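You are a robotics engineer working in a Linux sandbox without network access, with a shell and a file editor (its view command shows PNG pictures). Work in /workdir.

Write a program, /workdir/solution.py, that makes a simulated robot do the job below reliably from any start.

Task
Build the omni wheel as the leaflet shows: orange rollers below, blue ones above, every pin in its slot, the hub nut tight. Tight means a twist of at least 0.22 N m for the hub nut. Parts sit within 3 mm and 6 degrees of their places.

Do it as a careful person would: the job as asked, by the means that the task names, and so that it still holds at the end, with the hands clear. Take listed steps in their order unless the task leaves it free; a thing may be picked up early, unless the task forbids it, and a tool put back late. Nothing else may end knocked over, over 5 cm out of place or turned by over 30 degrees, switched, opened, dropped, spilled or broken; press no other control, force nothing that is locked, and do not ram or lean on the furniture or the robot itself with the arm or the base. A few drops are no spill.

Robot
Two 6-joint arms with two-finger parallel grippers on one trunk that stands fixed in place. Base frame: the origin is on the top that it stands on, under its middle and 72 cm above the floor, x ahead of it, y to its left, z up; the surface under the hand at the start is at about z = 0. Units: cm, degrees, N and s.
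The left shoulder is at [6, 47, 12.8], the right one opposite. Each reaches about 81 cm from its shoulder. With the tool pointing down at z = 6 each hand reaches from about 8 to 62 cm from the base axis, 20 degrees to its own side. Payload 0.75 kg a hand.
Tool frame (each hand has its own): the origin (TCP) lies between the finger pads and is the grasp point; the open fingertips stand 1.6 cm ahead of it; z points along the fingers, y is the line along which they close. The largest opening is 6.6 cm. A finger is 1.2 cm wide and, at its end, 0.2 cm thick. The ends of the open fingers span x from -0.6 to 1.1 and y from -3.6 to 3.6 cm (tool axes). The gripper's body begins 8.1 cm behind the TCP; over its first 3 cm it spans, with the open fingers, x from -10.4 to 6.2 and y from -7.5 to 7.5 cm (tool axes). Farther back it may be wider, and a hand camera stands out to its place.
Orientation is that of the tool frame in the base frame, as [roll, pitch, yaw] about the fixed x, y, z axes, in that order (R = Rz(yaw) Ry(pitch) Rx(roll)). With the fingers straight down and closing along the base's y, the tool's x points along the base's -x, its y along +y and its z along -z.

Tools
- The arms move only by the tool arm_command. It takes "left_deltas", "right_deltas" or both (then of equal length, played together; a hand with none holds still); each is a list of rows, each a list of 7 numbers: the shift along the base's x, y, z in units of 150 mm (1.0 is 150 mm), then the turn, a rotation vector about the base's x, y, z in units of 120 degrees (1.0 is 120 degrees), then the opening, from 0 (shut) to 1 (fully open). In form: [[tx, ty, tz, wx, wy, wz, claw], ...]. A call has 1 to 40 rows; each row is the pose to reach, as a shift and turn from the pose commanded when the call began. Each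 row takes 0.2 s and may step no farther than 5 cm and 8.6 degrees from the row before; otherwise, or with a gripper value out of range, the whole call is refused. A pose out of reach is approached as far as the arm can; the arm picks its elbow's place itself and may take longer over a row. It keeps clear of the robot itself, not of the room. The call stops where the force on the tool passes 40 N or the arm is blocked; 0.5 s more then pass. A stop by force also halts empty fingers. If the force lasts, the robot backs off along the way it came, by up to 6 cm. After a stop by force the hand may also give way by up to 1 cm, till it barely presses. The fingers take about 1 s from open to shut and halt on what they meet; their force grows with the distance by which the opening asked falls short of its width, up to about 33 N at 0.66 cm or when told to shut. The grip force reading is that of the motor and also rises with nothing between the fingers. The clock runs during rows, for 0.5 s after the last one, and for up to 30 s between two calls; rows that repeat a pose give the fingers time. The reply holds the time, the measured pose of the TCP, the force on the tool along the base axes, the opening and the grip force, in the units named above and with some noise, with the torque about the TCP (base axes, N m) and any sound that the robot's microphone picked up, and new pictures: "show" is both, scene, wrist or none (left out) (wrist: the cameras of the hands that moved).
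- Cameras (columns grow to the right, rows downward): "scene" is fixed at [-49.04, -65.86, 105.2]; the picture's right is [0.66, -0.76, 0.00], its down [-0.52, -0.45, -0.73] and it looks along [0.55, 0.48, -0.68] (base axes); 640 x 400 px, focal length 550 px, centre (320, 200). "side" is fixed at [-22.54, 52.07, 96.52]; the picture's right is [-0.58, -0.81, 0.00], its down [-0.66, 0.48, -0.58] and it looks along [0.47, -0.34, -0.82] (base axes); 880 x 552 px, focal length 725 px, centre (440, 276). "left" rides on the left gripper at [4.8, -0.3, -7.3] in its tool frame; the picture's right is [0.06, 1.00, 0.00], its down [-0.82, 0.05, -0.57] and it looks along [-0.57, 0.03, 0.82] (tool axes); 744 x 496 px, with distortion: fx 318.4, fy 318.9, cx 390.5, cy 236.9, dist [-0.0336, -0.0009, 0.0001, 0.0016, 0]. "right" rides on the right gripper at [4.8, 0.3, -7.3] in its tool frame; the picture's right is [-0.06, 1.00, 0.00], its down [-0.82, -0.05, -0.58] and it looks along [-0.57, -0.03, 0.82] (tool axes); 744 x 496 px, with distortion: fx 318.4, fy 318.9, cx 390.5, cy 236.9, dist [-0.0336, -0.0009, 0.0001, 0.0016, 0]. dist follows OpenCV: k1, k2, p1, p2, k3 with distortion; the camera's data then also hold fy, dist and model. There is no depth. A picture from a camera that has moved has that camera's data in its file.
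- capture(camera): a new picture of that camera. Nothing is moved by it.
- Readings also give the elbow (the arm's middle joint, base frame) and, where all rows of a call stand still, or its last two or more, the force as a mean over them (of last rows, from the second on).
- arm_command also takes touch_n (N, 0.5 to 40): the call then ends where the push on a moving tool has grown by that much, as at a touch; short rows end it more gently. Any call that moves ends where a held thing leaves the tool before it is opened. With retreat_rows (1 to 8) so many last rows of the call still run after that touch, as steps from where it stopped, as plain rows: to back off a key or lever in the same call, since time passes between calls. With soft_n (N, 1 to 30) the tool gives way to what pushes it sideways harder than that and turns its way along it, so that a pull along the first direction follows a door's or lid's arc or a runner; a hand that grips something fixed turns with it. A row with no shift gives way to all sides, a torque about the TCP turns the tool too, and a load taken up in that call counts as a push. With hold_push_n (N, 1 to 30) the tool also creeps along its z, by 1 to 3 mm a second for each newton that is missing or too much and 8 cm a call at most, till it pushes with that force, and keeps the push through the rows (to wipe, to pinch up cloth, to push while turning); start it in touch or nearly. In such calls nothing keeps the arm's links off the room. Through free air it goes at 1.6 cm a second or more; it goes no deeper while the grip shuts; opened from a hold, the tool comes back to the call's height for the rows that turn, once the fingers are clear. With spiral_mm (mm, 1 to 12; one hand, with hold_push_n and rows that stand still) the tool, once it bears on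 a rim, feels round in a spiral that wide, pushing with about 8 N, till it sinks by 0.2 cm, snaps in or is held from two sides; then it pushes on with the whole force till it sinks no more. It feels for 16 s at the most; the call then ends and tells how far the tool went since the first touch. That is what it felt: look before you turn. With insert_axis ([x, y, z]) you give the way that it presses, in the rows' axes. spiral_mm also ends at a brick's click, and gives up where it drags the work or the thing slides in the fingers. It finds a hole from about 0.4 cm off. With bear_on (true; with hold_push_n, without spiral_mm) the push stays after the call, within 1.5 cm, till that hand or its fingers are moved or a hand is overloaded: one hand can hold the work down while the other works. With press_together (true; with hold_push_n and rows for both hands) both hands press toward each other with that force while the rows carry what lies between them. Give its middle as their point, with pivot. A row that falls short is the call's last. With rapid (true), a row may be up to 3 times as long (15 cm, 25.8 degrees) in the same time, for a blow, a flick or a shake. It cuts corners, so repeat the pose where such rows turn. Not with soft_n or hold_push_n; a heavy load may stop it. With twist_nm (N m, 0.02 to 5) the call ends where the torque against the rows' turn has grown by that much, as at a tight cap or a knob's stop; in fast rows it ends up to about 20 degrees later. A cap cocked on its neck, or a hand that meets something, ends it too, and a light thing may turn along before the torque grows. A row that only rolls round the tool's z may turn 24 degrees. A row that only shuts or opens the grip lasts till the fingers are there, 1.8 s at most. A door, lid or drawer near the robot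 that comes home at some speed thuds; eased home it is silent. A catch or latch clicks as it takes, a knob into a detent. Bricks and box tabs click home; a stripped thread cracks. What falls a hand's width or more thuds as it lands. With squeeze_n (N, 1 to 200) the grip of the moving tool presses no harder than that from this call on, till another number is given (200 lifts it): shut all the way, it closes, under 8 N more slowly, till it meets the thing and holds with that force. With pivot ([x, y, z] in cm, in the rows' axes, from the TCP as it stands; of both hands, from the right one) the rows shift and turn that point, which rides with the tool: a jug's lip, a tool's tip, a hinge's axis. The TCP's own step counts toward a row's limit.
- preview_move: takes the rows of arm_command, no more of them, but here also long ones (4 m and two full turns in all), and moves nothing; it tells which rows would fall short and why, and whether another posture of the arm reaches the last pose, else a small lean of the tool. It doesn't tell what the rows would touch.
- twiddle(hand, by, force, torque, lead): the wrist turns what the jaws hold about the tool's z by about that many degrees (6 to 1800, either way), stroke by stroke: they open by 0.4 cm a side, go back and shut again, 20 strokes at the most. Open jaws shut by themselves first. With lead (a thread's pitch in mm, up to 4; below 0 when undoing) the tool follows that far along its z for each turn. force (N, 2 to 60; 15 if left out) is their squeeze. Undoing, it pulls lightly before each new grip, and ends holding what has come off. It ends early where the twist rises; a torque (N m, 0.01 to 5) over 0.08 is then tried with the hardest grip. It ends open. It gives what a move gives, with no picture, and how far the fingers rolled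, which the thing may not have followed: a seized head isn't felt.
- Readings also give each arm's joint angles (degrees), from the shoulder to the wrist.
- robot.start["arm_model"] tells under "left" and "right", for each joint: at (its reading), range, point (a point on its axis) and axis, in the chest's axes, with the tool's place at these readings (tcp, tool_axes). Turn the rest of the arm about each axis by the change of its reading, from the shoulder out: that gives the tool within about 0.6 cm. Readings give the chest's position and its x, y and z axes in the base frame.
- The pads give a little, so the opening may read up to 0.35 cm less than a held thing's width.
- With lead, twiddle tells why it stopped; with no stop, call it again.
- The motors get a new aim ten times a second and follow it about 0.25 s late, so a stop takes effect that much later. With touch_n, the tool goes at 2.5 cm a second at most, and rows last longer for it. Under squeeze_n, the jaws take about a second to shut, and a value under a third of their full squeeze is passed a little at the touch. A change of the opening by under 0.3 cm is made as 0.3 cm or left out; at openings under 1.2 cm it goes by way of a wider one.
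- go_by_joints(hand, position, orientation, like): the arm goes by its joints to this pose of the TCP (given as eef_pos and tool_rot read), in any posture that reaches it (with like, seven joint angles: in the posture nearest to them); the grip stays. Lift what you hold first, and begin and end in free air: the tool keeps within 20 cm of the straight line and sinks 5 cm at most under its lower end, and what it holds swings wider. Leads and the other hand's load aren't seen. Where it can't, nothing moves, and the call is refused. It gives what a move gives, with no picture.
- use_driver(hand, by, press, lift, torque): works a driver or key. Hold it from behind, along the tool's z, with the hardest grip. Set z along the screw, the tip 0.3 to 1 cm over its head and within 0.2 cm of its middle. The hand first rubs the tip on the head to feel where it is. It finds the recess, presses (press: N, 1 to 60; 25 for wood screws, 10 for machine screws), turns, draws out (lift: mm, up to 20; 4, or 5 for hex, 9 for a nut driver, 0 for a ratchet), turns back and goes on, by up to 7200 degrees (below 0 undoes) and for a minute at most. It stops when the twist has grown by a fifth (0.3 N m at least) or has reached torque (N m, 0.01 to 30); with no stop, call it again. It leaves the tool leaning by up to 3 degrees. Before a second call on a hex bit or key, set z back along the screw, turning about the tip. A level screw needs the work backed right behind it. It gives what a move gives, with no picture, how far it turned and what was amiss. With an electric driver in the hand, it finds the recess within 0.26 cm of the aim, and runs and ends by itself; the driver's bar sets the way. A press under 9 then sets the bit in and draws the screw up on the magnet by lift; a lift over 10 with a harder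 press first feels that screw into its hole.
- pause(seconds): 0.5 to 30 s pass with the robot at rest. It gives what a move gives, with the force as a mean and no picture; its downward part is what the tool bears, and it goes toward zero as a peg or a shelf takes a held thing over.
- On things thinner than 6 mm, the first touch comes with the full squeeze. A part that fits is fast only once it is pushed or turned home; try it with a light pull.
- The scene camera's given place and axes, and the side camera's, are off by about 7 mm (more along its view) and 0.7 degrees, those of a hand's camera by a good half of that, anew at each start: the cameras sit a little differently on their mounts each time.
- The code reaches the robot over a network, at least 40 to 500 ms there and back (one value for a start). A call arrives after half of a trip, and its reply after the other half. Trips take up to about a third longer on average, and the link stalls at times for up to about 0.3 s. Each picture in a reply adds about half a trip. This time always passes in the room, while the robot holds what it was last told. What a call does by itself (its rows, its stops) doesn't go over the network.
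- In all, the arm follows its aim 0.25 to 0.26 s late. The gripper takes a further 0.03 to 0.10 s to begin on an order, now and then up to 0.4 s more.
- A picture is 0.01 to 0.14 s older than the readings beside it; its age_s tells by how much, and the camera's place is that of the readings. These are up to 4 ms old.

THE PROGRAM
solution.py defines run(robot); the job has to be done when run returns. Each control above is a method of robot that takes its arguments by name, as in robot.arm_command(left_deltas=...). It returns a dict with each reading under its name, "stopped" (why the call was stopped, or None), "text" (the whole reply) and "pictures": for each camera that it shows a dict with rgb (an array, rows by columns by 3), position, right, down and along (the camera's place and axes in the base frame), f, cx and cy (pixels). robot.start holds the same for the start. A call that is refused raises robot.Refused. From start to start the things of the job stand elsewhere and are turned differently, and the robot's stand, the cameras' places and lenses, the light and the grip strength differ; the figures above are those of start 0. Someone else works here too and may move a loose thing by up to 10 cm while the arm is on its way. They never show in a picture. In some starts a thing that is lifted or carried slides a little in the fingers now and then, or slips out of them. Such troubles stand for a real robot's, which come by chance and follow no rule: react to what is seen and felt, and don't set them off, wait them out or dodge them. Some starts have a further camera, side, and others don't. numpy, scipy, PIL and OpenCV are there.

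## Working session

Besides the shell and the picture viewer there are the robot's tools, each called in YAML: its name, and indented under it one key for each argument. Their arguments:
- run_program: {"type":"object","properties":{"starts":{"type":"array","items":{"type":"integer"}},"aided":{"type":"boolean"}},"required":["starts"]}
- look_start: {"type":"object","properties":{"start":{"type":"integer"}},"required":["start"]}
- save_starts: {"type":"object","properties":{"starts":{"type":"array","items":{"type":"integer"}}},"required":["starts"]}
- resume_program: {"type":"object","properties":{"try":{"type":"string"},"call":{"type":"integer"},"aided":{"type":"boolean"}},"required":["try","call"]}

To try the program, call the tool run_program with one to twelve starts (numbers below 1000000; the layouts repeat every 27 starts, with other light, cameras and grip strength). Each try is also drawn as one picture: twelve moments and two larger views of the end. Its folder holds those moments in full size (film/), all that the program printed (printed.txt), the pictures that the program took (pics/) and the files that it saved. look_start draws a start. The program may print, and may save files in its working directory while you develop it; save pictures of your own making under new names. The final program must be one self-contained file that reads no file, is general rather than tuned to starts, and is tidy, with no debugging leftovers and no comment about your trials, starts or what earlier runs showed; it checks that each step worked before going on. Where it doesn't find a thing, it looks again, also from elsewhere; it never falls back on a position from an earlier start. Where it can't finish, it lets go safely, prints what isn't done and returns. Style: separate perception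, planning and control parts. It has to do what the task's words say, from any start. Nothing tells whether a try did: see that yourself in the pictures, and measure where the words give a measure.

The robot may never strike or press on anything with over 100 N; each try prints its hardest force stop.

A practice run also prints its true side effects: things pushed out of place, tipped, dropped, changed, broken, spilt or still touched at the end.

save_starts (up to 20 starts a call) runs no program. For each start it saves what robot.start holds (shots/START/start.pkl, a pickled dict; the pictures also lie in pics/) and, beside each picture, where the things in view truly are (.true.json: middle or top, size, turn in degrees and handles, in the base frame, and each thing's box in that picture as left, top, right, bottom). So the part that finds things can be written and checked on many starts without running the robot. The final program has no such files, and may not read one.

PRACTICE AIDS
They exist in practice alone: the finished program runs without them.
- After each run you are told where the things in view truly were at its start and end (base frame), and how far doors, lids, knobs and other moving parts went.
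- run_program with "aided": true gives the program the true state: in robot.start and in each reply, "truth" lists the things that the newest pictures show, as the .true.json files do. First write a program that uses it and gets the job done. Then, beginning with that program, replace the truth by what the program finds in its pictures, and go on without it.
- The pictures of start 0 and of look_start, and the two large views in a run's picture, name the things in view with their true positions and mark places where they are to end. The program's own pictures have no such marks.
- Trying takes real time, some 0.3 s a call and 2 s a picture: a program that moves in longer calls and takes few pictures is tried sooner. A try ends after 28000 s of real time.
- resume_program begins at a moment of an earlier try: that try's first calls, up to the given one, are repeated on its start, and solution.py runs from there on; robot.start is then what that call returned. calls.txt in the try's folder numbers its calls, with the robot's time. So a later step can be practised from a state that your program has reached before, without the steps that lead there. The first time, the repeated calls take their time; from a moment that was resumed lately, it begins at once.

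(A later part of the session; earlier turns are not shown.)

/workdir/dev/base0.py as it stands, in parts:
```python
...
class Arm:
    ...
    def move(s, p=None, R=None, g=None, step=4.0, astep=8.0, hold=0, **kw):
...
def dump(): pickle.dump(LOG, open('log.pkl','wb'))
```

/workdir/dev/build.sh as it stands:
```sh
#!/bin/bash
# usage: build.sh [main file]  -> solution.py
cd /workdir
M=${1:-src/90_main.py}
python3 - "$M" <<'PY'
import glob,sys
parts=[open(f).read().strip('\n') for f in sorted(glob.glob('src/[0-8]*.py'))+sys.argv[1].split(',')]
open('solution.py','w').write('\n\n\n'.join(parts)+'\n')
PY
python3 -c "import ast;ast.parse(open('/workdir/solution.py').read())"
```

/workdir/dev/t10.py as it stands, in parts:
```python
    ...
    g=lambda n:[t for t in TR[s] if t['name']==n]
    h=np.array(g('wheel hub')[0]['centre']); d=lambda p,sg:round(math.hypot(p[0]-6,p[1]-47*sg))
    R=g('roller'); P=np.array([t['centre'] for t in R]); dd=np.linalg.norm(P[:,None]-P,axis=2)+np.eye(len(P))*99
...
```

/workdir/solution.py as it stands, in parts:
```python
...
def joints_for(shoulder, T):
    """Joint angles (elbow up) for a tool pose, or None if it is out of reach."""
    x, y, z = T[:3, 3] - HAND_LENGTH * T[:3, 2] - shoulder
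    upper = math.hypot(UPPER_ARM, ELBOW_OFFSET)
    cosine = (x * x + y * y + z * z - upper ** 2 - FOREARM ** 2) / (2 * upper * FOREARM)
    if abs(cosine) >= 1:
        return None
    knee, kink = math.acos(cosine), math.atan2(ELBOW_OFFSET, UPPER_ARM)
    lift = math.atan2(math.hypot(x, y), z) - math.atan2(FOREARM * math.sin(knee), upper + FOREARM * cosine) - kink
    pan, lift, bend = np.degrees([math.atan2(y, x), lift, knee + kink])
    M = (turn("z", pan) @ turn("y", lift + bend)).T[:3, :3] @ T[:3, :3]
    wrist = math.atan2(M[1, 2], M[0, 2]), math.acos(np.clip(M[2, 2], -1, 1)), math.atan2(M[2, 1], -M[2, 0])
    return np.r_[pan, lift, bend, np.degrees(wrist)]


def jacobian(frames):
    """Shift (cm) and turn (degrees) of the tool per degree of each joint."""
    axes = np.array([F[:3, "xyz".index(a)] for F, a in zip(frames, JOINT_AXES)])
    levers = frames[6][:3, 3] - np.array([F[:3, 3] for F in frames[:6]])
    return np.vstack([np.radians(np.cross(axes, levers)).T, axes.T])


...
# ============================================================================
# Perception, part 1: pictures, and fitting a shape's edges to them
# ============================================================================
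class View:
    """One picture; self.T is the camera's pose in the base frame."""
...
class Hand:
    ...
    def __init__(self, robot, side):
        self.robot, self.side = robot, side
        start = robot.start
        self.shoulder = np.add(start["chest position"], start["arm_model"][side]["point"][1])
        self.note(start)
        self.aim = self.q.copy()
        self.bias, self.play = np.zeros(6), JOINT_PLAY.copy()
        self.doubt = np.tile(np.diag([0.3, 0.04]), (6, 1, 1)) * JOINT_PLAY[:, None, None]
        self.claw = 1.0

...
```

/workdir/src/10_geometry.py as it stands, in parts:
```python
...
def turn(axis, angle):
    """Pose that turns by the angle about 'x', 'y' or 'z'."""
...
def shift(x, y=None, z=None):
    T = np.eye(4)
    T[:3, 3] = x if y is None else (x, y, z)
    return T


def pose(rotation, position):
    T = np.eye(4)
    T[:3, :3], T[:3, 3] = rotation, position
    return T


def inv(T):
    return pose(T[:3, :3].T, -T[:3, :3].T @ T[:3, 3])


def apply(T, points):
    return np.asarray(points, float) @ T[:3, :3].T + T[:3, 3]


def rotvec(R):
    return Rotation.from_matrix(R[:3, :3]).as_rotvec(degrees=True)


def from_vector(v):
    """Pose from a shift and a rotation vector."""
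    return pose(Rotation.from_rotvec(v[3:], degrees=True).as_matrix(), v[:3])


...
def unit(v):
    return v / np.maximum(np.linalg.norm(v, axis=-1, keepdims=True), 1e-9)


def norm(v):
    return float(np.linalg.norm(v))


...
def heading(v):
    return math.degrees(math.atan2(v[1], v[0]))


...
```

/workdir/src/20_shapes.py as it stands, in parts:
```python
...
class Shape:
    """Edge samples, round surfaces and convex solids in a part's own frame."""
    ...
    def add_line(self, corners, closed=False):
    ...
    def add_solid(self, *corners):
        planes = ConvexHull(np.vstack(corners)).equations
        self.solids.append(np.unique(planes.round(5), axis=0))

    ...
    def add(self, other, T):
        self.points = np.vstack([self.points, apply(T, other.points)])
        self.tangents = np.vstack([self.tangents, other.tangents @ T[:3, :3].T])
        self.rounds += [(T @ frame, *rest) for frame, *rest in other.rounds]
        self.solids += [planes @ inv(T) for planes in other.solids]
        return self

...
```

View /workdir/tmp/a.jpg

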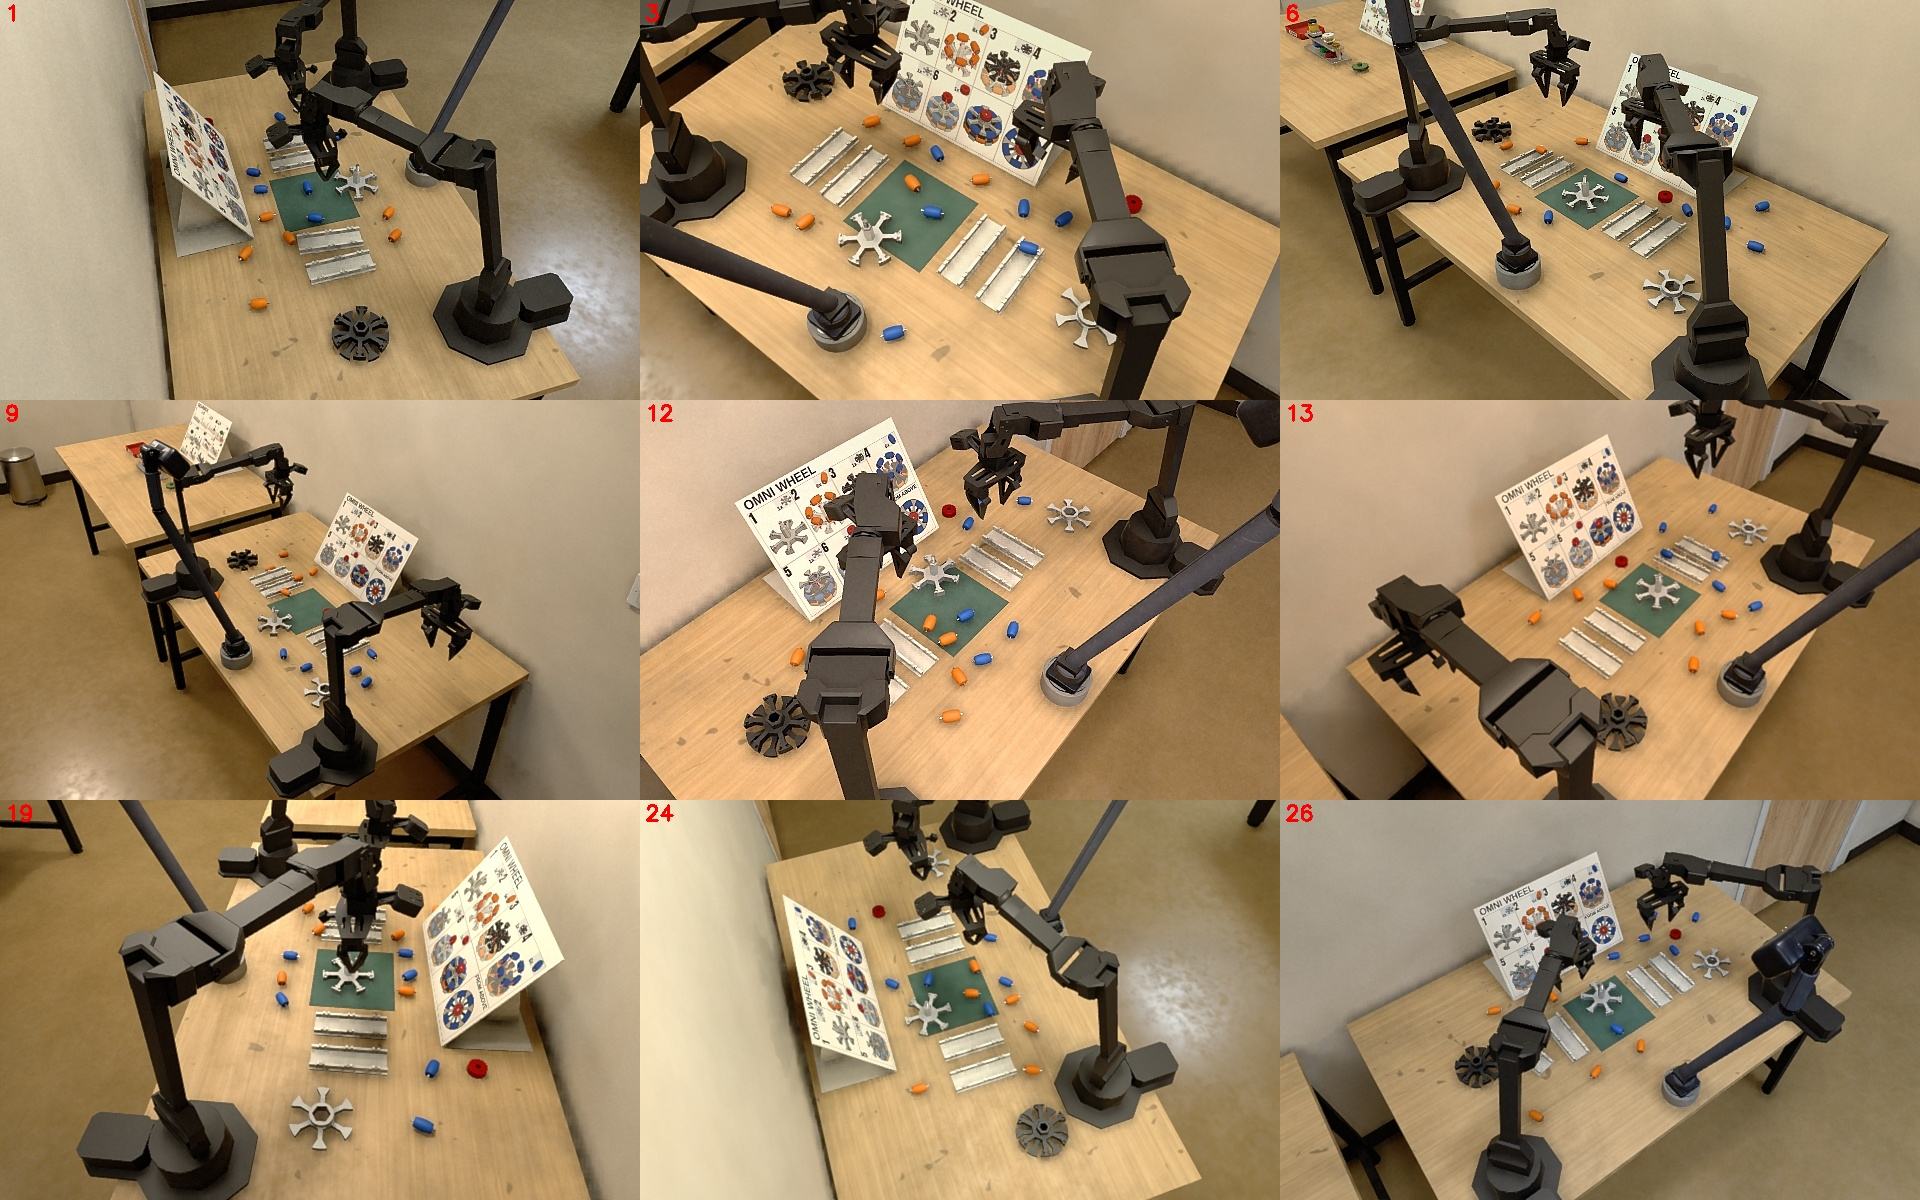

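View /workdir/tmp/b.jpg

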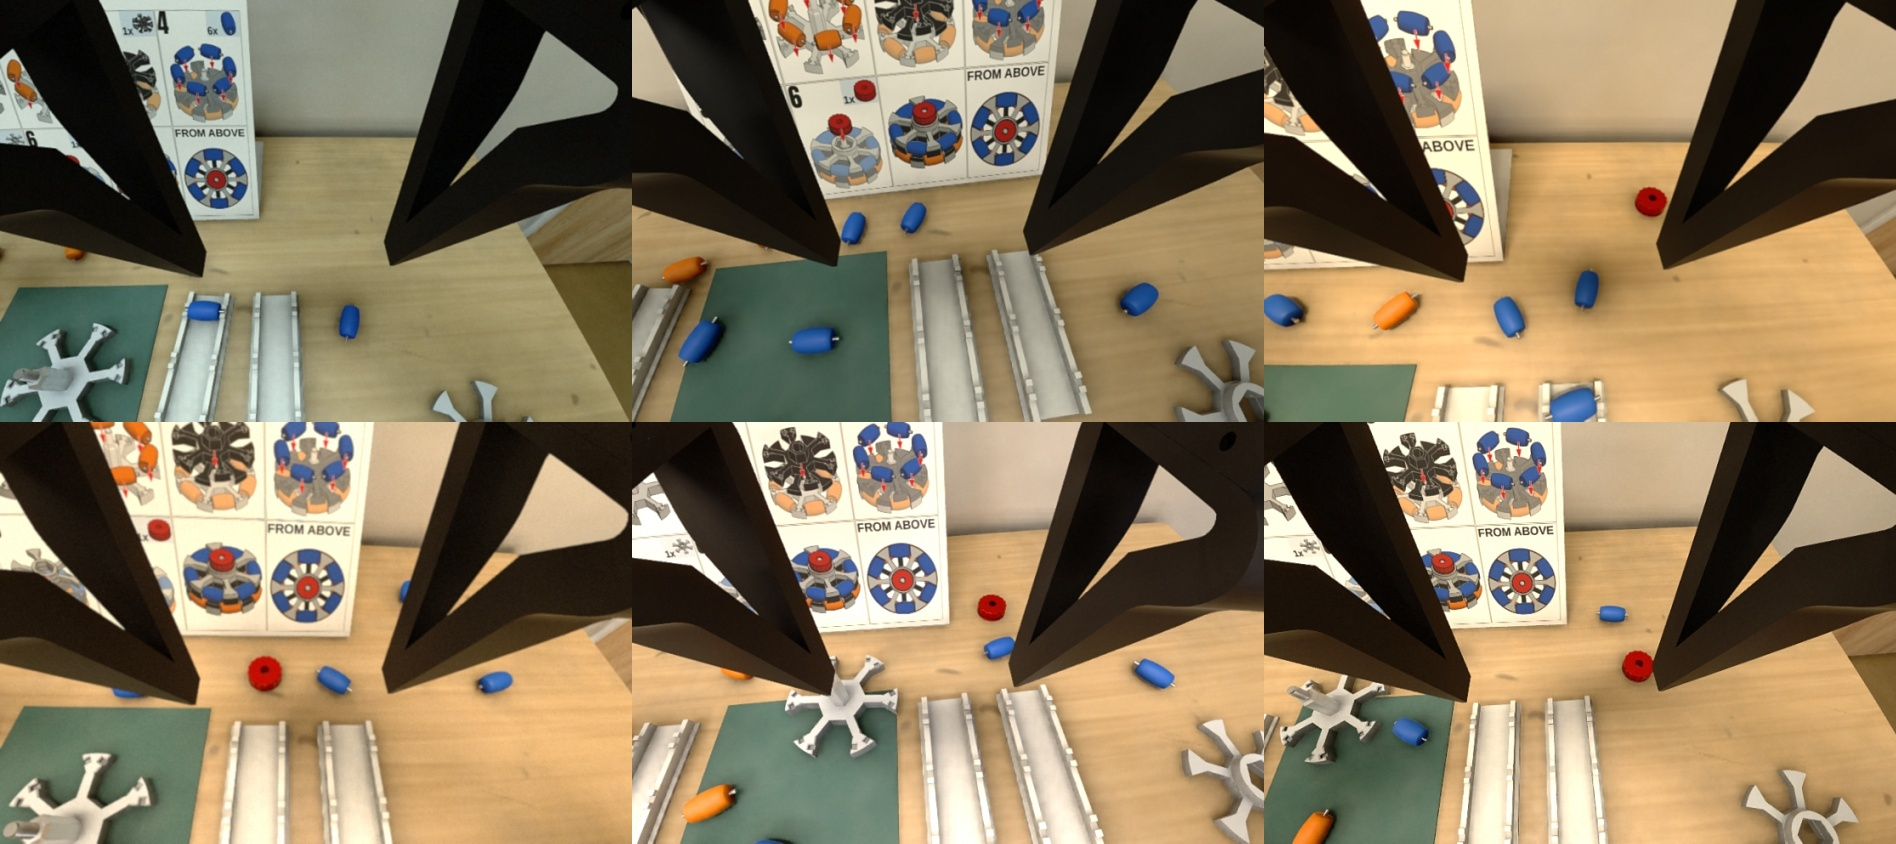

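```bash
cd /workdir && cat > src/15_arm.py <<'EOF'
# ============================================================================
# The arm: joints are pan, lift, bend, roll, flex and spin, from the shoulder out
# ============================================================================

UPPER_ARM, ELBOW_OFFSET, FOREARM, HAND_LENGTH = 30.0, 5.94, 30.0, 20.0
JOINT_AXES = "zyyzyz"
LINKS = (np.eye(4), np.eye(4), shift(ELBOW_OFFSET, 0, UPPER_ARM), shift(0, 0, FOREARM), np.eye(4), np.eye(4))
JOINT_LOW = np.array([-165, -95, 30, -80, 12, -168])
JOINT_HIGH = np.array([165, 64, 168, 80, 121, 168])


def chain(root, q):
    """Frames of the six joints and of the tool; root is the shoulder's pose."""
    frames, T = [], root
    for link, axis, angle in zip(LINKS, JOINT_AXES, q):
        T = T @ link @ turn(axis, angle)
        frames.append(T)
    return frames + [T @ shift(0, 0, HAND_LENGTH)]


def joints_for(root, T):
    """Joint angles (elbow up) for a tool pose, or None if it is out of reach."""
    T = inv(root) @ T
    x, y, z = T[:3, 3] - HAND_LENGTH * T[:3, 2]
    upper = math.hypot(UPPER_ARM, ELBOW_OFFSET)
    cosine = (x * x + y * y + z * z - upper ** 2 - FOREARM ** 2) / (2 * upper * FOREARM)
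    if abs(cosine) >= 1:
        return None
    knee, kink = math.acos(cosine), math.atan2(ELBOW_OFFSET, UPPER_ARM)
    lift = math.atan2(math.hypot(x, y), z) - math.atan2(FOREARM * math.sin(knee), upper + FOREARM * cosine) - kink
    pan, lift, bend = np.degrees([math.atan2(y, x), lift, knee + kink])
    M = (turn("z", pan) @ turn("y", lift + bend)).T[:3, :3] @ T[:3, :3]
    wrist = math.atan2(M[1, 2], M[0, 2]), math.acos(np.clip(M[2, 2], -1, 1)), math.atan2(M[2, 1], -M[2, 0])
    return np.r_[pan, lift, bend, np.degrees(wrist)]


def jacobian(frames):
    """Shift (cm) and turn (degrees) of the tool per degree of each joint."""
    axes = np.array([F[:3, "xyz".index(a)] for F, a in zip(frames, JOINT_AXES)])
    levers = frames[6][:3, 3] - np.array([F[:3, 3] for F in frames[:6]])
    return np.vstack([np.radians(np.cross(axes, levers)).T, axes.T])


class Arm:
    """Where an arm's tool and camera truly are at given joint readings."""

    # How far off the shoulder's pose, the joints' zeros and the camera's mount may be.
    DOUBT = np.r_[0.4, 0.4, 0.2, 0.3, 0.3, 0.05, 2.0, 0.8, 0.8, 3.0, 2.0, 2.5, 0.4, 0.4, 0.4, 0.5, 0.5, 0.5]

    def __init__(self, side, shoulder, mount):
        self.side, self.shoulder = side, np.array(shoulder)
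        self.given_root, self.given_mount = shift(shoulder), mount
        self.correct(np.zeros(18))

    def correct(self, errors):
        self.errors, self.zeros = errors, errors[6:12]
        self.root = self.given_root @ from_vector(errors[:6])
        self.mount = self.given_mount @ from_vector(errors[12:])

    def tool(self, q):
        return chain(self.root, q + self.zeros)[6]

    def joints(self, T):
        """Readings at which the tool has this pose, or None if it can't."""
        q = joints_for(self.root, T)
        if q is None:
            return None
        q = q - self.zeros
        return q if (q > JOINT_LOW).all() and (q < JOINT_HIGH).all() else None
EOF
cat >> src/10_geometry.py <<'EOF'


def between(A, B, share):
    """The pose that share of the straight way from A to B."""
    return pose(A[:3, :3] @ Rotation.from_rotvec(share * rotvec(inv(A) @ B), degrees=True).as_matrix(),
                A[:3, 3] + share * (B[:3, 3] - A[:3, 3]))


def raised(T, height):
    return shift(0, 0, height) @ T


def apart(A, B):
    """Horizontal distance between two poses."""
    return norm(A[:2, 3] - B[:2, 3])


DOWN = turn("y", 180)
EOF
cat > src/60_hand.py <<'EOF'
# ============================================================================
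# Control, part 1: one arm with its hand
# ============================================================================

FULL_OPENING = 6.6
HOP = np.array([-0.4, -0.9, -0.5, -0.4, 1.4, -0.4])   # exact moves all come in from this side of their goal


def read_joints(reply, side, root):
    """Joint readings in this program's convention, sharpened by the finer reading of the tool's place."""
    mirror = -1 if side == "left" else 1
    q = np.delete(reply[f"{side}_joint angles"], 2) * (mirror, 1, 1, mirror, 1, mirror)
    frames = chain(root, q)
    J = jacobian(frames)[:3]
    return q + J.T @ np.linalg.solve(J @ J.T + 0.2 * np.eye(3), reply[f"{side}_eef_pos"] - frames[6][:3, 3])


class Hand:
    """Moves an arm by its joints. Each joint is led by as much as friction and weight hold it back."""

    def __init__(self, robot, arm):
        self.robot, self.arm, self.side = robot, arm, arm.side
        self.claw = 1.0
        self.note(robot.start)
        self.lose_aim()

    @property
    def T(self):
        return self.arm.tool(self.q)

    def note(self, reply):
        self.reply = reply
        self.q = read_joints(reply, self.side, self.arm.given_root)
        self.opening = float(reply[f"{self.side}_opening"])

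    def lose_aim(self):
        """After the robot has set its own aim: guess it, and learn the rest from the next free move."""
        self.way, self.trim, self.trim_known = np.zeros(6), np.zeros(6), False
        self.aim = self.command(self.q + self.lead(self.q, self.way))

    def lead(self, q, way):
        reach = math.hypot(*(chain(self.arm.given_root, q)[4][:2, 3] - self.arm.shoulder[:2])) - 40
        sag = np.array([0, 1.06 + 0.034 * reach, 0.33, 0, 0, 0])
        play = np.array([0.1, 1.0 + 0.018 * reach, 0.33, 0.1, 0.15, 0.1])
        return way * play - sag

    def command(self, q):
        return shift(self.trim[:3]) @ chain(self.arm.given_root, q)[6] @ from_vector(np.r_[0, 0, 0, self.trim[3:]])

    def send(self, poses, **options):
        """Plays the commanded poses, in as many rows and calls as they need; False if the robot stopped."""
        steps, last = [], self.aim
        for T in poses:
            n = math.ceil(max(norm(T[:3, 3] - last[:3, 3]) / 4.6, norm(rotvec(inv(last) @ T)) / 8.0, 1))
            steps += [between(last, T, k / n) for k in range(1, n + 1)]
            last = T
        while steps:
            rows = []
            for T in steps[:40]:
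                swing = rotvec(T @ inv(self.aim))
                if norm(swing) > 160:
                    break
                rows.append([*((T[:3, 3] - self.aim[:3, 3]) / 15), *(swing / 120), self.claw])
            self.note(self.robot.arm_command(**{f"{self.side}_deltas": np.array(rows).tolist()}, **options))
            self.aim, steps = steps[len(rows) - 1], steps[len(rows):]
            if self.reply["stopped"]:
                self.lose_aim()
                return False
        return True

    def follow(self, path, pace=4.0, free=True, **options):
        """Goes through the joint angles of the path; pace is in cm a row. A free move touches nothing."""
        aims, last = [], self.q
        for q in path:
            change = jacobian(chain(self.arm.given_root, (last + q) / 2)) @ (q - last)
            n = math.ceil(max(norm(change[:3]) / pace, norm(change[3:]) / min(7.5, 4 * pace), 1))
            self.way = np.where(np.abs(q - last) > (0.15, 0.1, 0.1, 0.25, 0.25, 0.25), np.sign(q - last), self.way)
            if pace < 2:
                aims.append(last + self.lead(last, 0.8 * self.way))
            steps = [last + (q - last) * k / n for k in range(1, n + 1)]
            aims += [step + self.lead(step, self.way) for step in steps]
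            last = q
        aims += [aims[-1], last + self.lead(last, 0.3 * self.way)]
        if not self.send([self.command(aim) for aim in aims], **options):
            return False
        if free and not self.trim_known:
            self.learn_trim(last, 1.0)
        return True

    def learn_trim(self, goal, gain):
        wanted, reached = (chain(self.arm.given_root, q)[6] for q in (goal, self.q))
        self.trim += gain * np.r_[wanted[:3, 3] - reached[:3, 3], 0.5 * rotvec(inv(reached) @ wanted)]
        self.trim_known = True
EOF
python3 - <<'EOF'
s=open('/workdir/src/20_shapes.py').read()
s+='''

def make_fingers(opening):
    """Both fingers in the tool frame: their outlines as the hand's camera sees them, and their bulk."""
    s = Shape(0.1)
    outline = np.array([(1.93, 1.91, -3.6), (0.81, 0.02, 1.6), (-0.21, 0.01, 1.59), (-2.1, 0.52, -3.6)])
    bulk = np.vstack([outline, [(0.81, 0.2, 1.6), (-0.21, 0.2, 1.6), (-2.9, 0.55, -5.5), (2.6, 0.6, -5.5),
                                (2.6, 3.0, -5.5), (-2.9, 3.0, -5.5)]])
    for side in (-1, 1):
        s.add_line((outline + (0, opening / 2, 0)) * (1, side, 1))
        s.add_solid((bulk + (0, opening / 2, 0)) * (1, side, 1))
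    return s
'''
open('/workdir/src/20_shapes.py','w').write(s)
EOF
cat > dev/x_ctl.py <<'EOF'
import pickle
np.set_printoptions(suppress=True,linewidth=200,precision=2)
def down(p,yaw=0,pitch=0,roll=0): return shift(p)@turn('z',yaw)@turn('y',pitch)@turn('x',roll)@DOWN
def looking(eye,target,up):
    z=unit(np.subtract(target,eye)); x=unit(np.subtract(up,z*np.dot(up,z)))
    R=pose(np.c_[x,np.cross(z,x),z],eye)
    return R@turn('y',17)@shift(-4.8,0,7.3)
def run(robot):
    st=robot.start; H={}; LOG=[]; rng=np.random.default_rng(3)
    for s in ('left','right'):
        sh=np.add(st["chest position"], st["arm_model"][s]["point"][1])
        M=inv(chain(shift(sh),read_joints(st,s,shift(sh)))[6])@View(st['pictures'][s]).T
        H[s]=Hand(robot,Arm(s,sh,M))
    def snap(h,name):
        r=robot.capture(camera=h.side)
        LOG.append(dict(side=h.side,q=h.q.copy(),pic=r['pictures'][h.side],name=name,opening=h.opening,shoulder=h.arm.shoulder,mount=h.arm.given_mount))
    def park(h): h.follow([h.arm.joints(down([25,40*np.sign(h.arm.shoulder[1]),26]))])
    for h in H.values(): snap(h,'start'); park(h)
    LOG.append(dict(name='scene',pic=robot.capture(camera='scene')['pictures']['scene']))
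    hub=np.array([t for t in st['truth'] if t['name']=='wheel hub'][0]['centre'])*[1,1,0]
    for h in H.values():
        s=np.sign(h.arm.shoulder[1])
        for eye,tg in (((22,26*s,42),(17,26*s,0)),((24,22*s,41),(46,18*s,0))):
            q=h.arm.joints(looking(eye,tg,(-1,0,0))); print(q); h.follow([q]); snap(h,'survey')
        for k,(rel,yaw) in enumerate((((-6,6),-80),((4,9),60),((-9,0),0),((-2,4),150))):
            d=unit((h.arm.shoulder-hub)*[1,1,0]); n=np.cross([0,0,1],d)
            eye=hub+d*(3+rel[1])+n*rel[0]*-s+[0,0,25]; eye[0]=min(eye[0],38)
            for it in range(20):
                q=h.arm.joints(looking(eye,hub,apply(turn('z',yaw*s),d)))
                if q is not None: break
                eye=eye+d*1.5; yaw*=0.95
            h.follow([q]); snap(h,'hub')
        for k in range(3):
            while True:
                c=np.array([rng.uniform(15,36),s*rng.uniform(-8,35),13])
                T=down(c,heading(c-h.arm.shoulder)+rng.uniform(-150,150),rng.uniform(-12,12),rng.uniform(-12,12)); q=h.arm.joints(T)
                if q is not None and math.hypot(*c[:2])>24 and math.hypot(*(c-h.arm.shoulder)[:2])>24 and h.arm.joints(raised(T,1)) is not None: break
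            es=[]
            for it in range(3):
                h.follow([q+HOP,q],pace=4 if it==0 else 1); es.append(h.T[:3,3]-T[:3,3]); h.learn_trim(q,0.8)
            T2=raised(T,-1.5); h.follow([h.arm.joints(T2)],pace=.5); e2=h.T[:3,3]-T2[:3,3]
            h.follow([h.arm.joints(T)],pace=.5); e3=h.T[:3,3]-T[:3,3]
            print(h.side,round(q[2]),*es,'down',e2,'up',e3,'trim',h.trim)
        park(h)
    pickle.dump(dict(log=LOG,truth=st['truth']),open('log.pkl','wb'))
EOF
dev/build.sh dev/x_ctl.py; python3 - <<'EOF'
exec(open('/workdir/solution.py').read())
for s in (1,-1):
  a=Arm('left',[6,47*s,12.8],np.eye(4))
  for eye,tg in (((22,26*s,42),(17,26*s,0)),((24,22*s,41),(46,18*s,0))):
    T=looking(eye,tg,(-1,0,0)); print(T[:3,3],joints_for(a.root,T),a.joints(T))
EOF
```

```text
[23.45 26.   33.38] [-39.46  -3.1   76.43 -18.04 124.12 -47.33] None
[30.12 21.39 34.79] [-49.47  -4.97  73.21   4.92 100.29 -48.64] [-49.47  -4.97  73.21   4.92 100.29 -48.64]
[ 23.45 -26.    33.38] [ 39.46  -3.1   76.43  18.04 124.12  47.33] None
[ 30.12 -21.39  34.79] [ 49.47  -4.97  73.21  -4.92 100.29  48.64] [ 49.47  -4.97  73.21  -4.92 100.29  48.64]
```

```bash
cd /workdir && sed -i 's/((22,26\*s,42),(17,26\*s,0))/((17,26*s,41),(16,26*s,0))/' dev/x_ctl.py && dev/build.sh dev/x_ctl.py; python3 - <<'EOF'
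exec(open('/workdir/solution.py').read())
for s in (1,-1):
  a=Arm('left',[6,47*s,12.8],np.eye(4))
  T=looking((17,26*s,41),(16,26*s,0),(-1,0,0)); print(T[:3,3],joints_for(a.root,T),a.joints(T))
EOF
```

```text
[19.25 26.   32.56] [-47.03 -11.52  85.75 -15.12 117.71 -52.69] [-47.03 -11.52  85.75 -15.12 117.71 -52.69]
[ 19.25 -26.    32.56] [ 47.03 -11.52  85.75  15.12 117.71  52.69] [ 47.03 -11.52  85.75  15.12 117.71  52.69]
```

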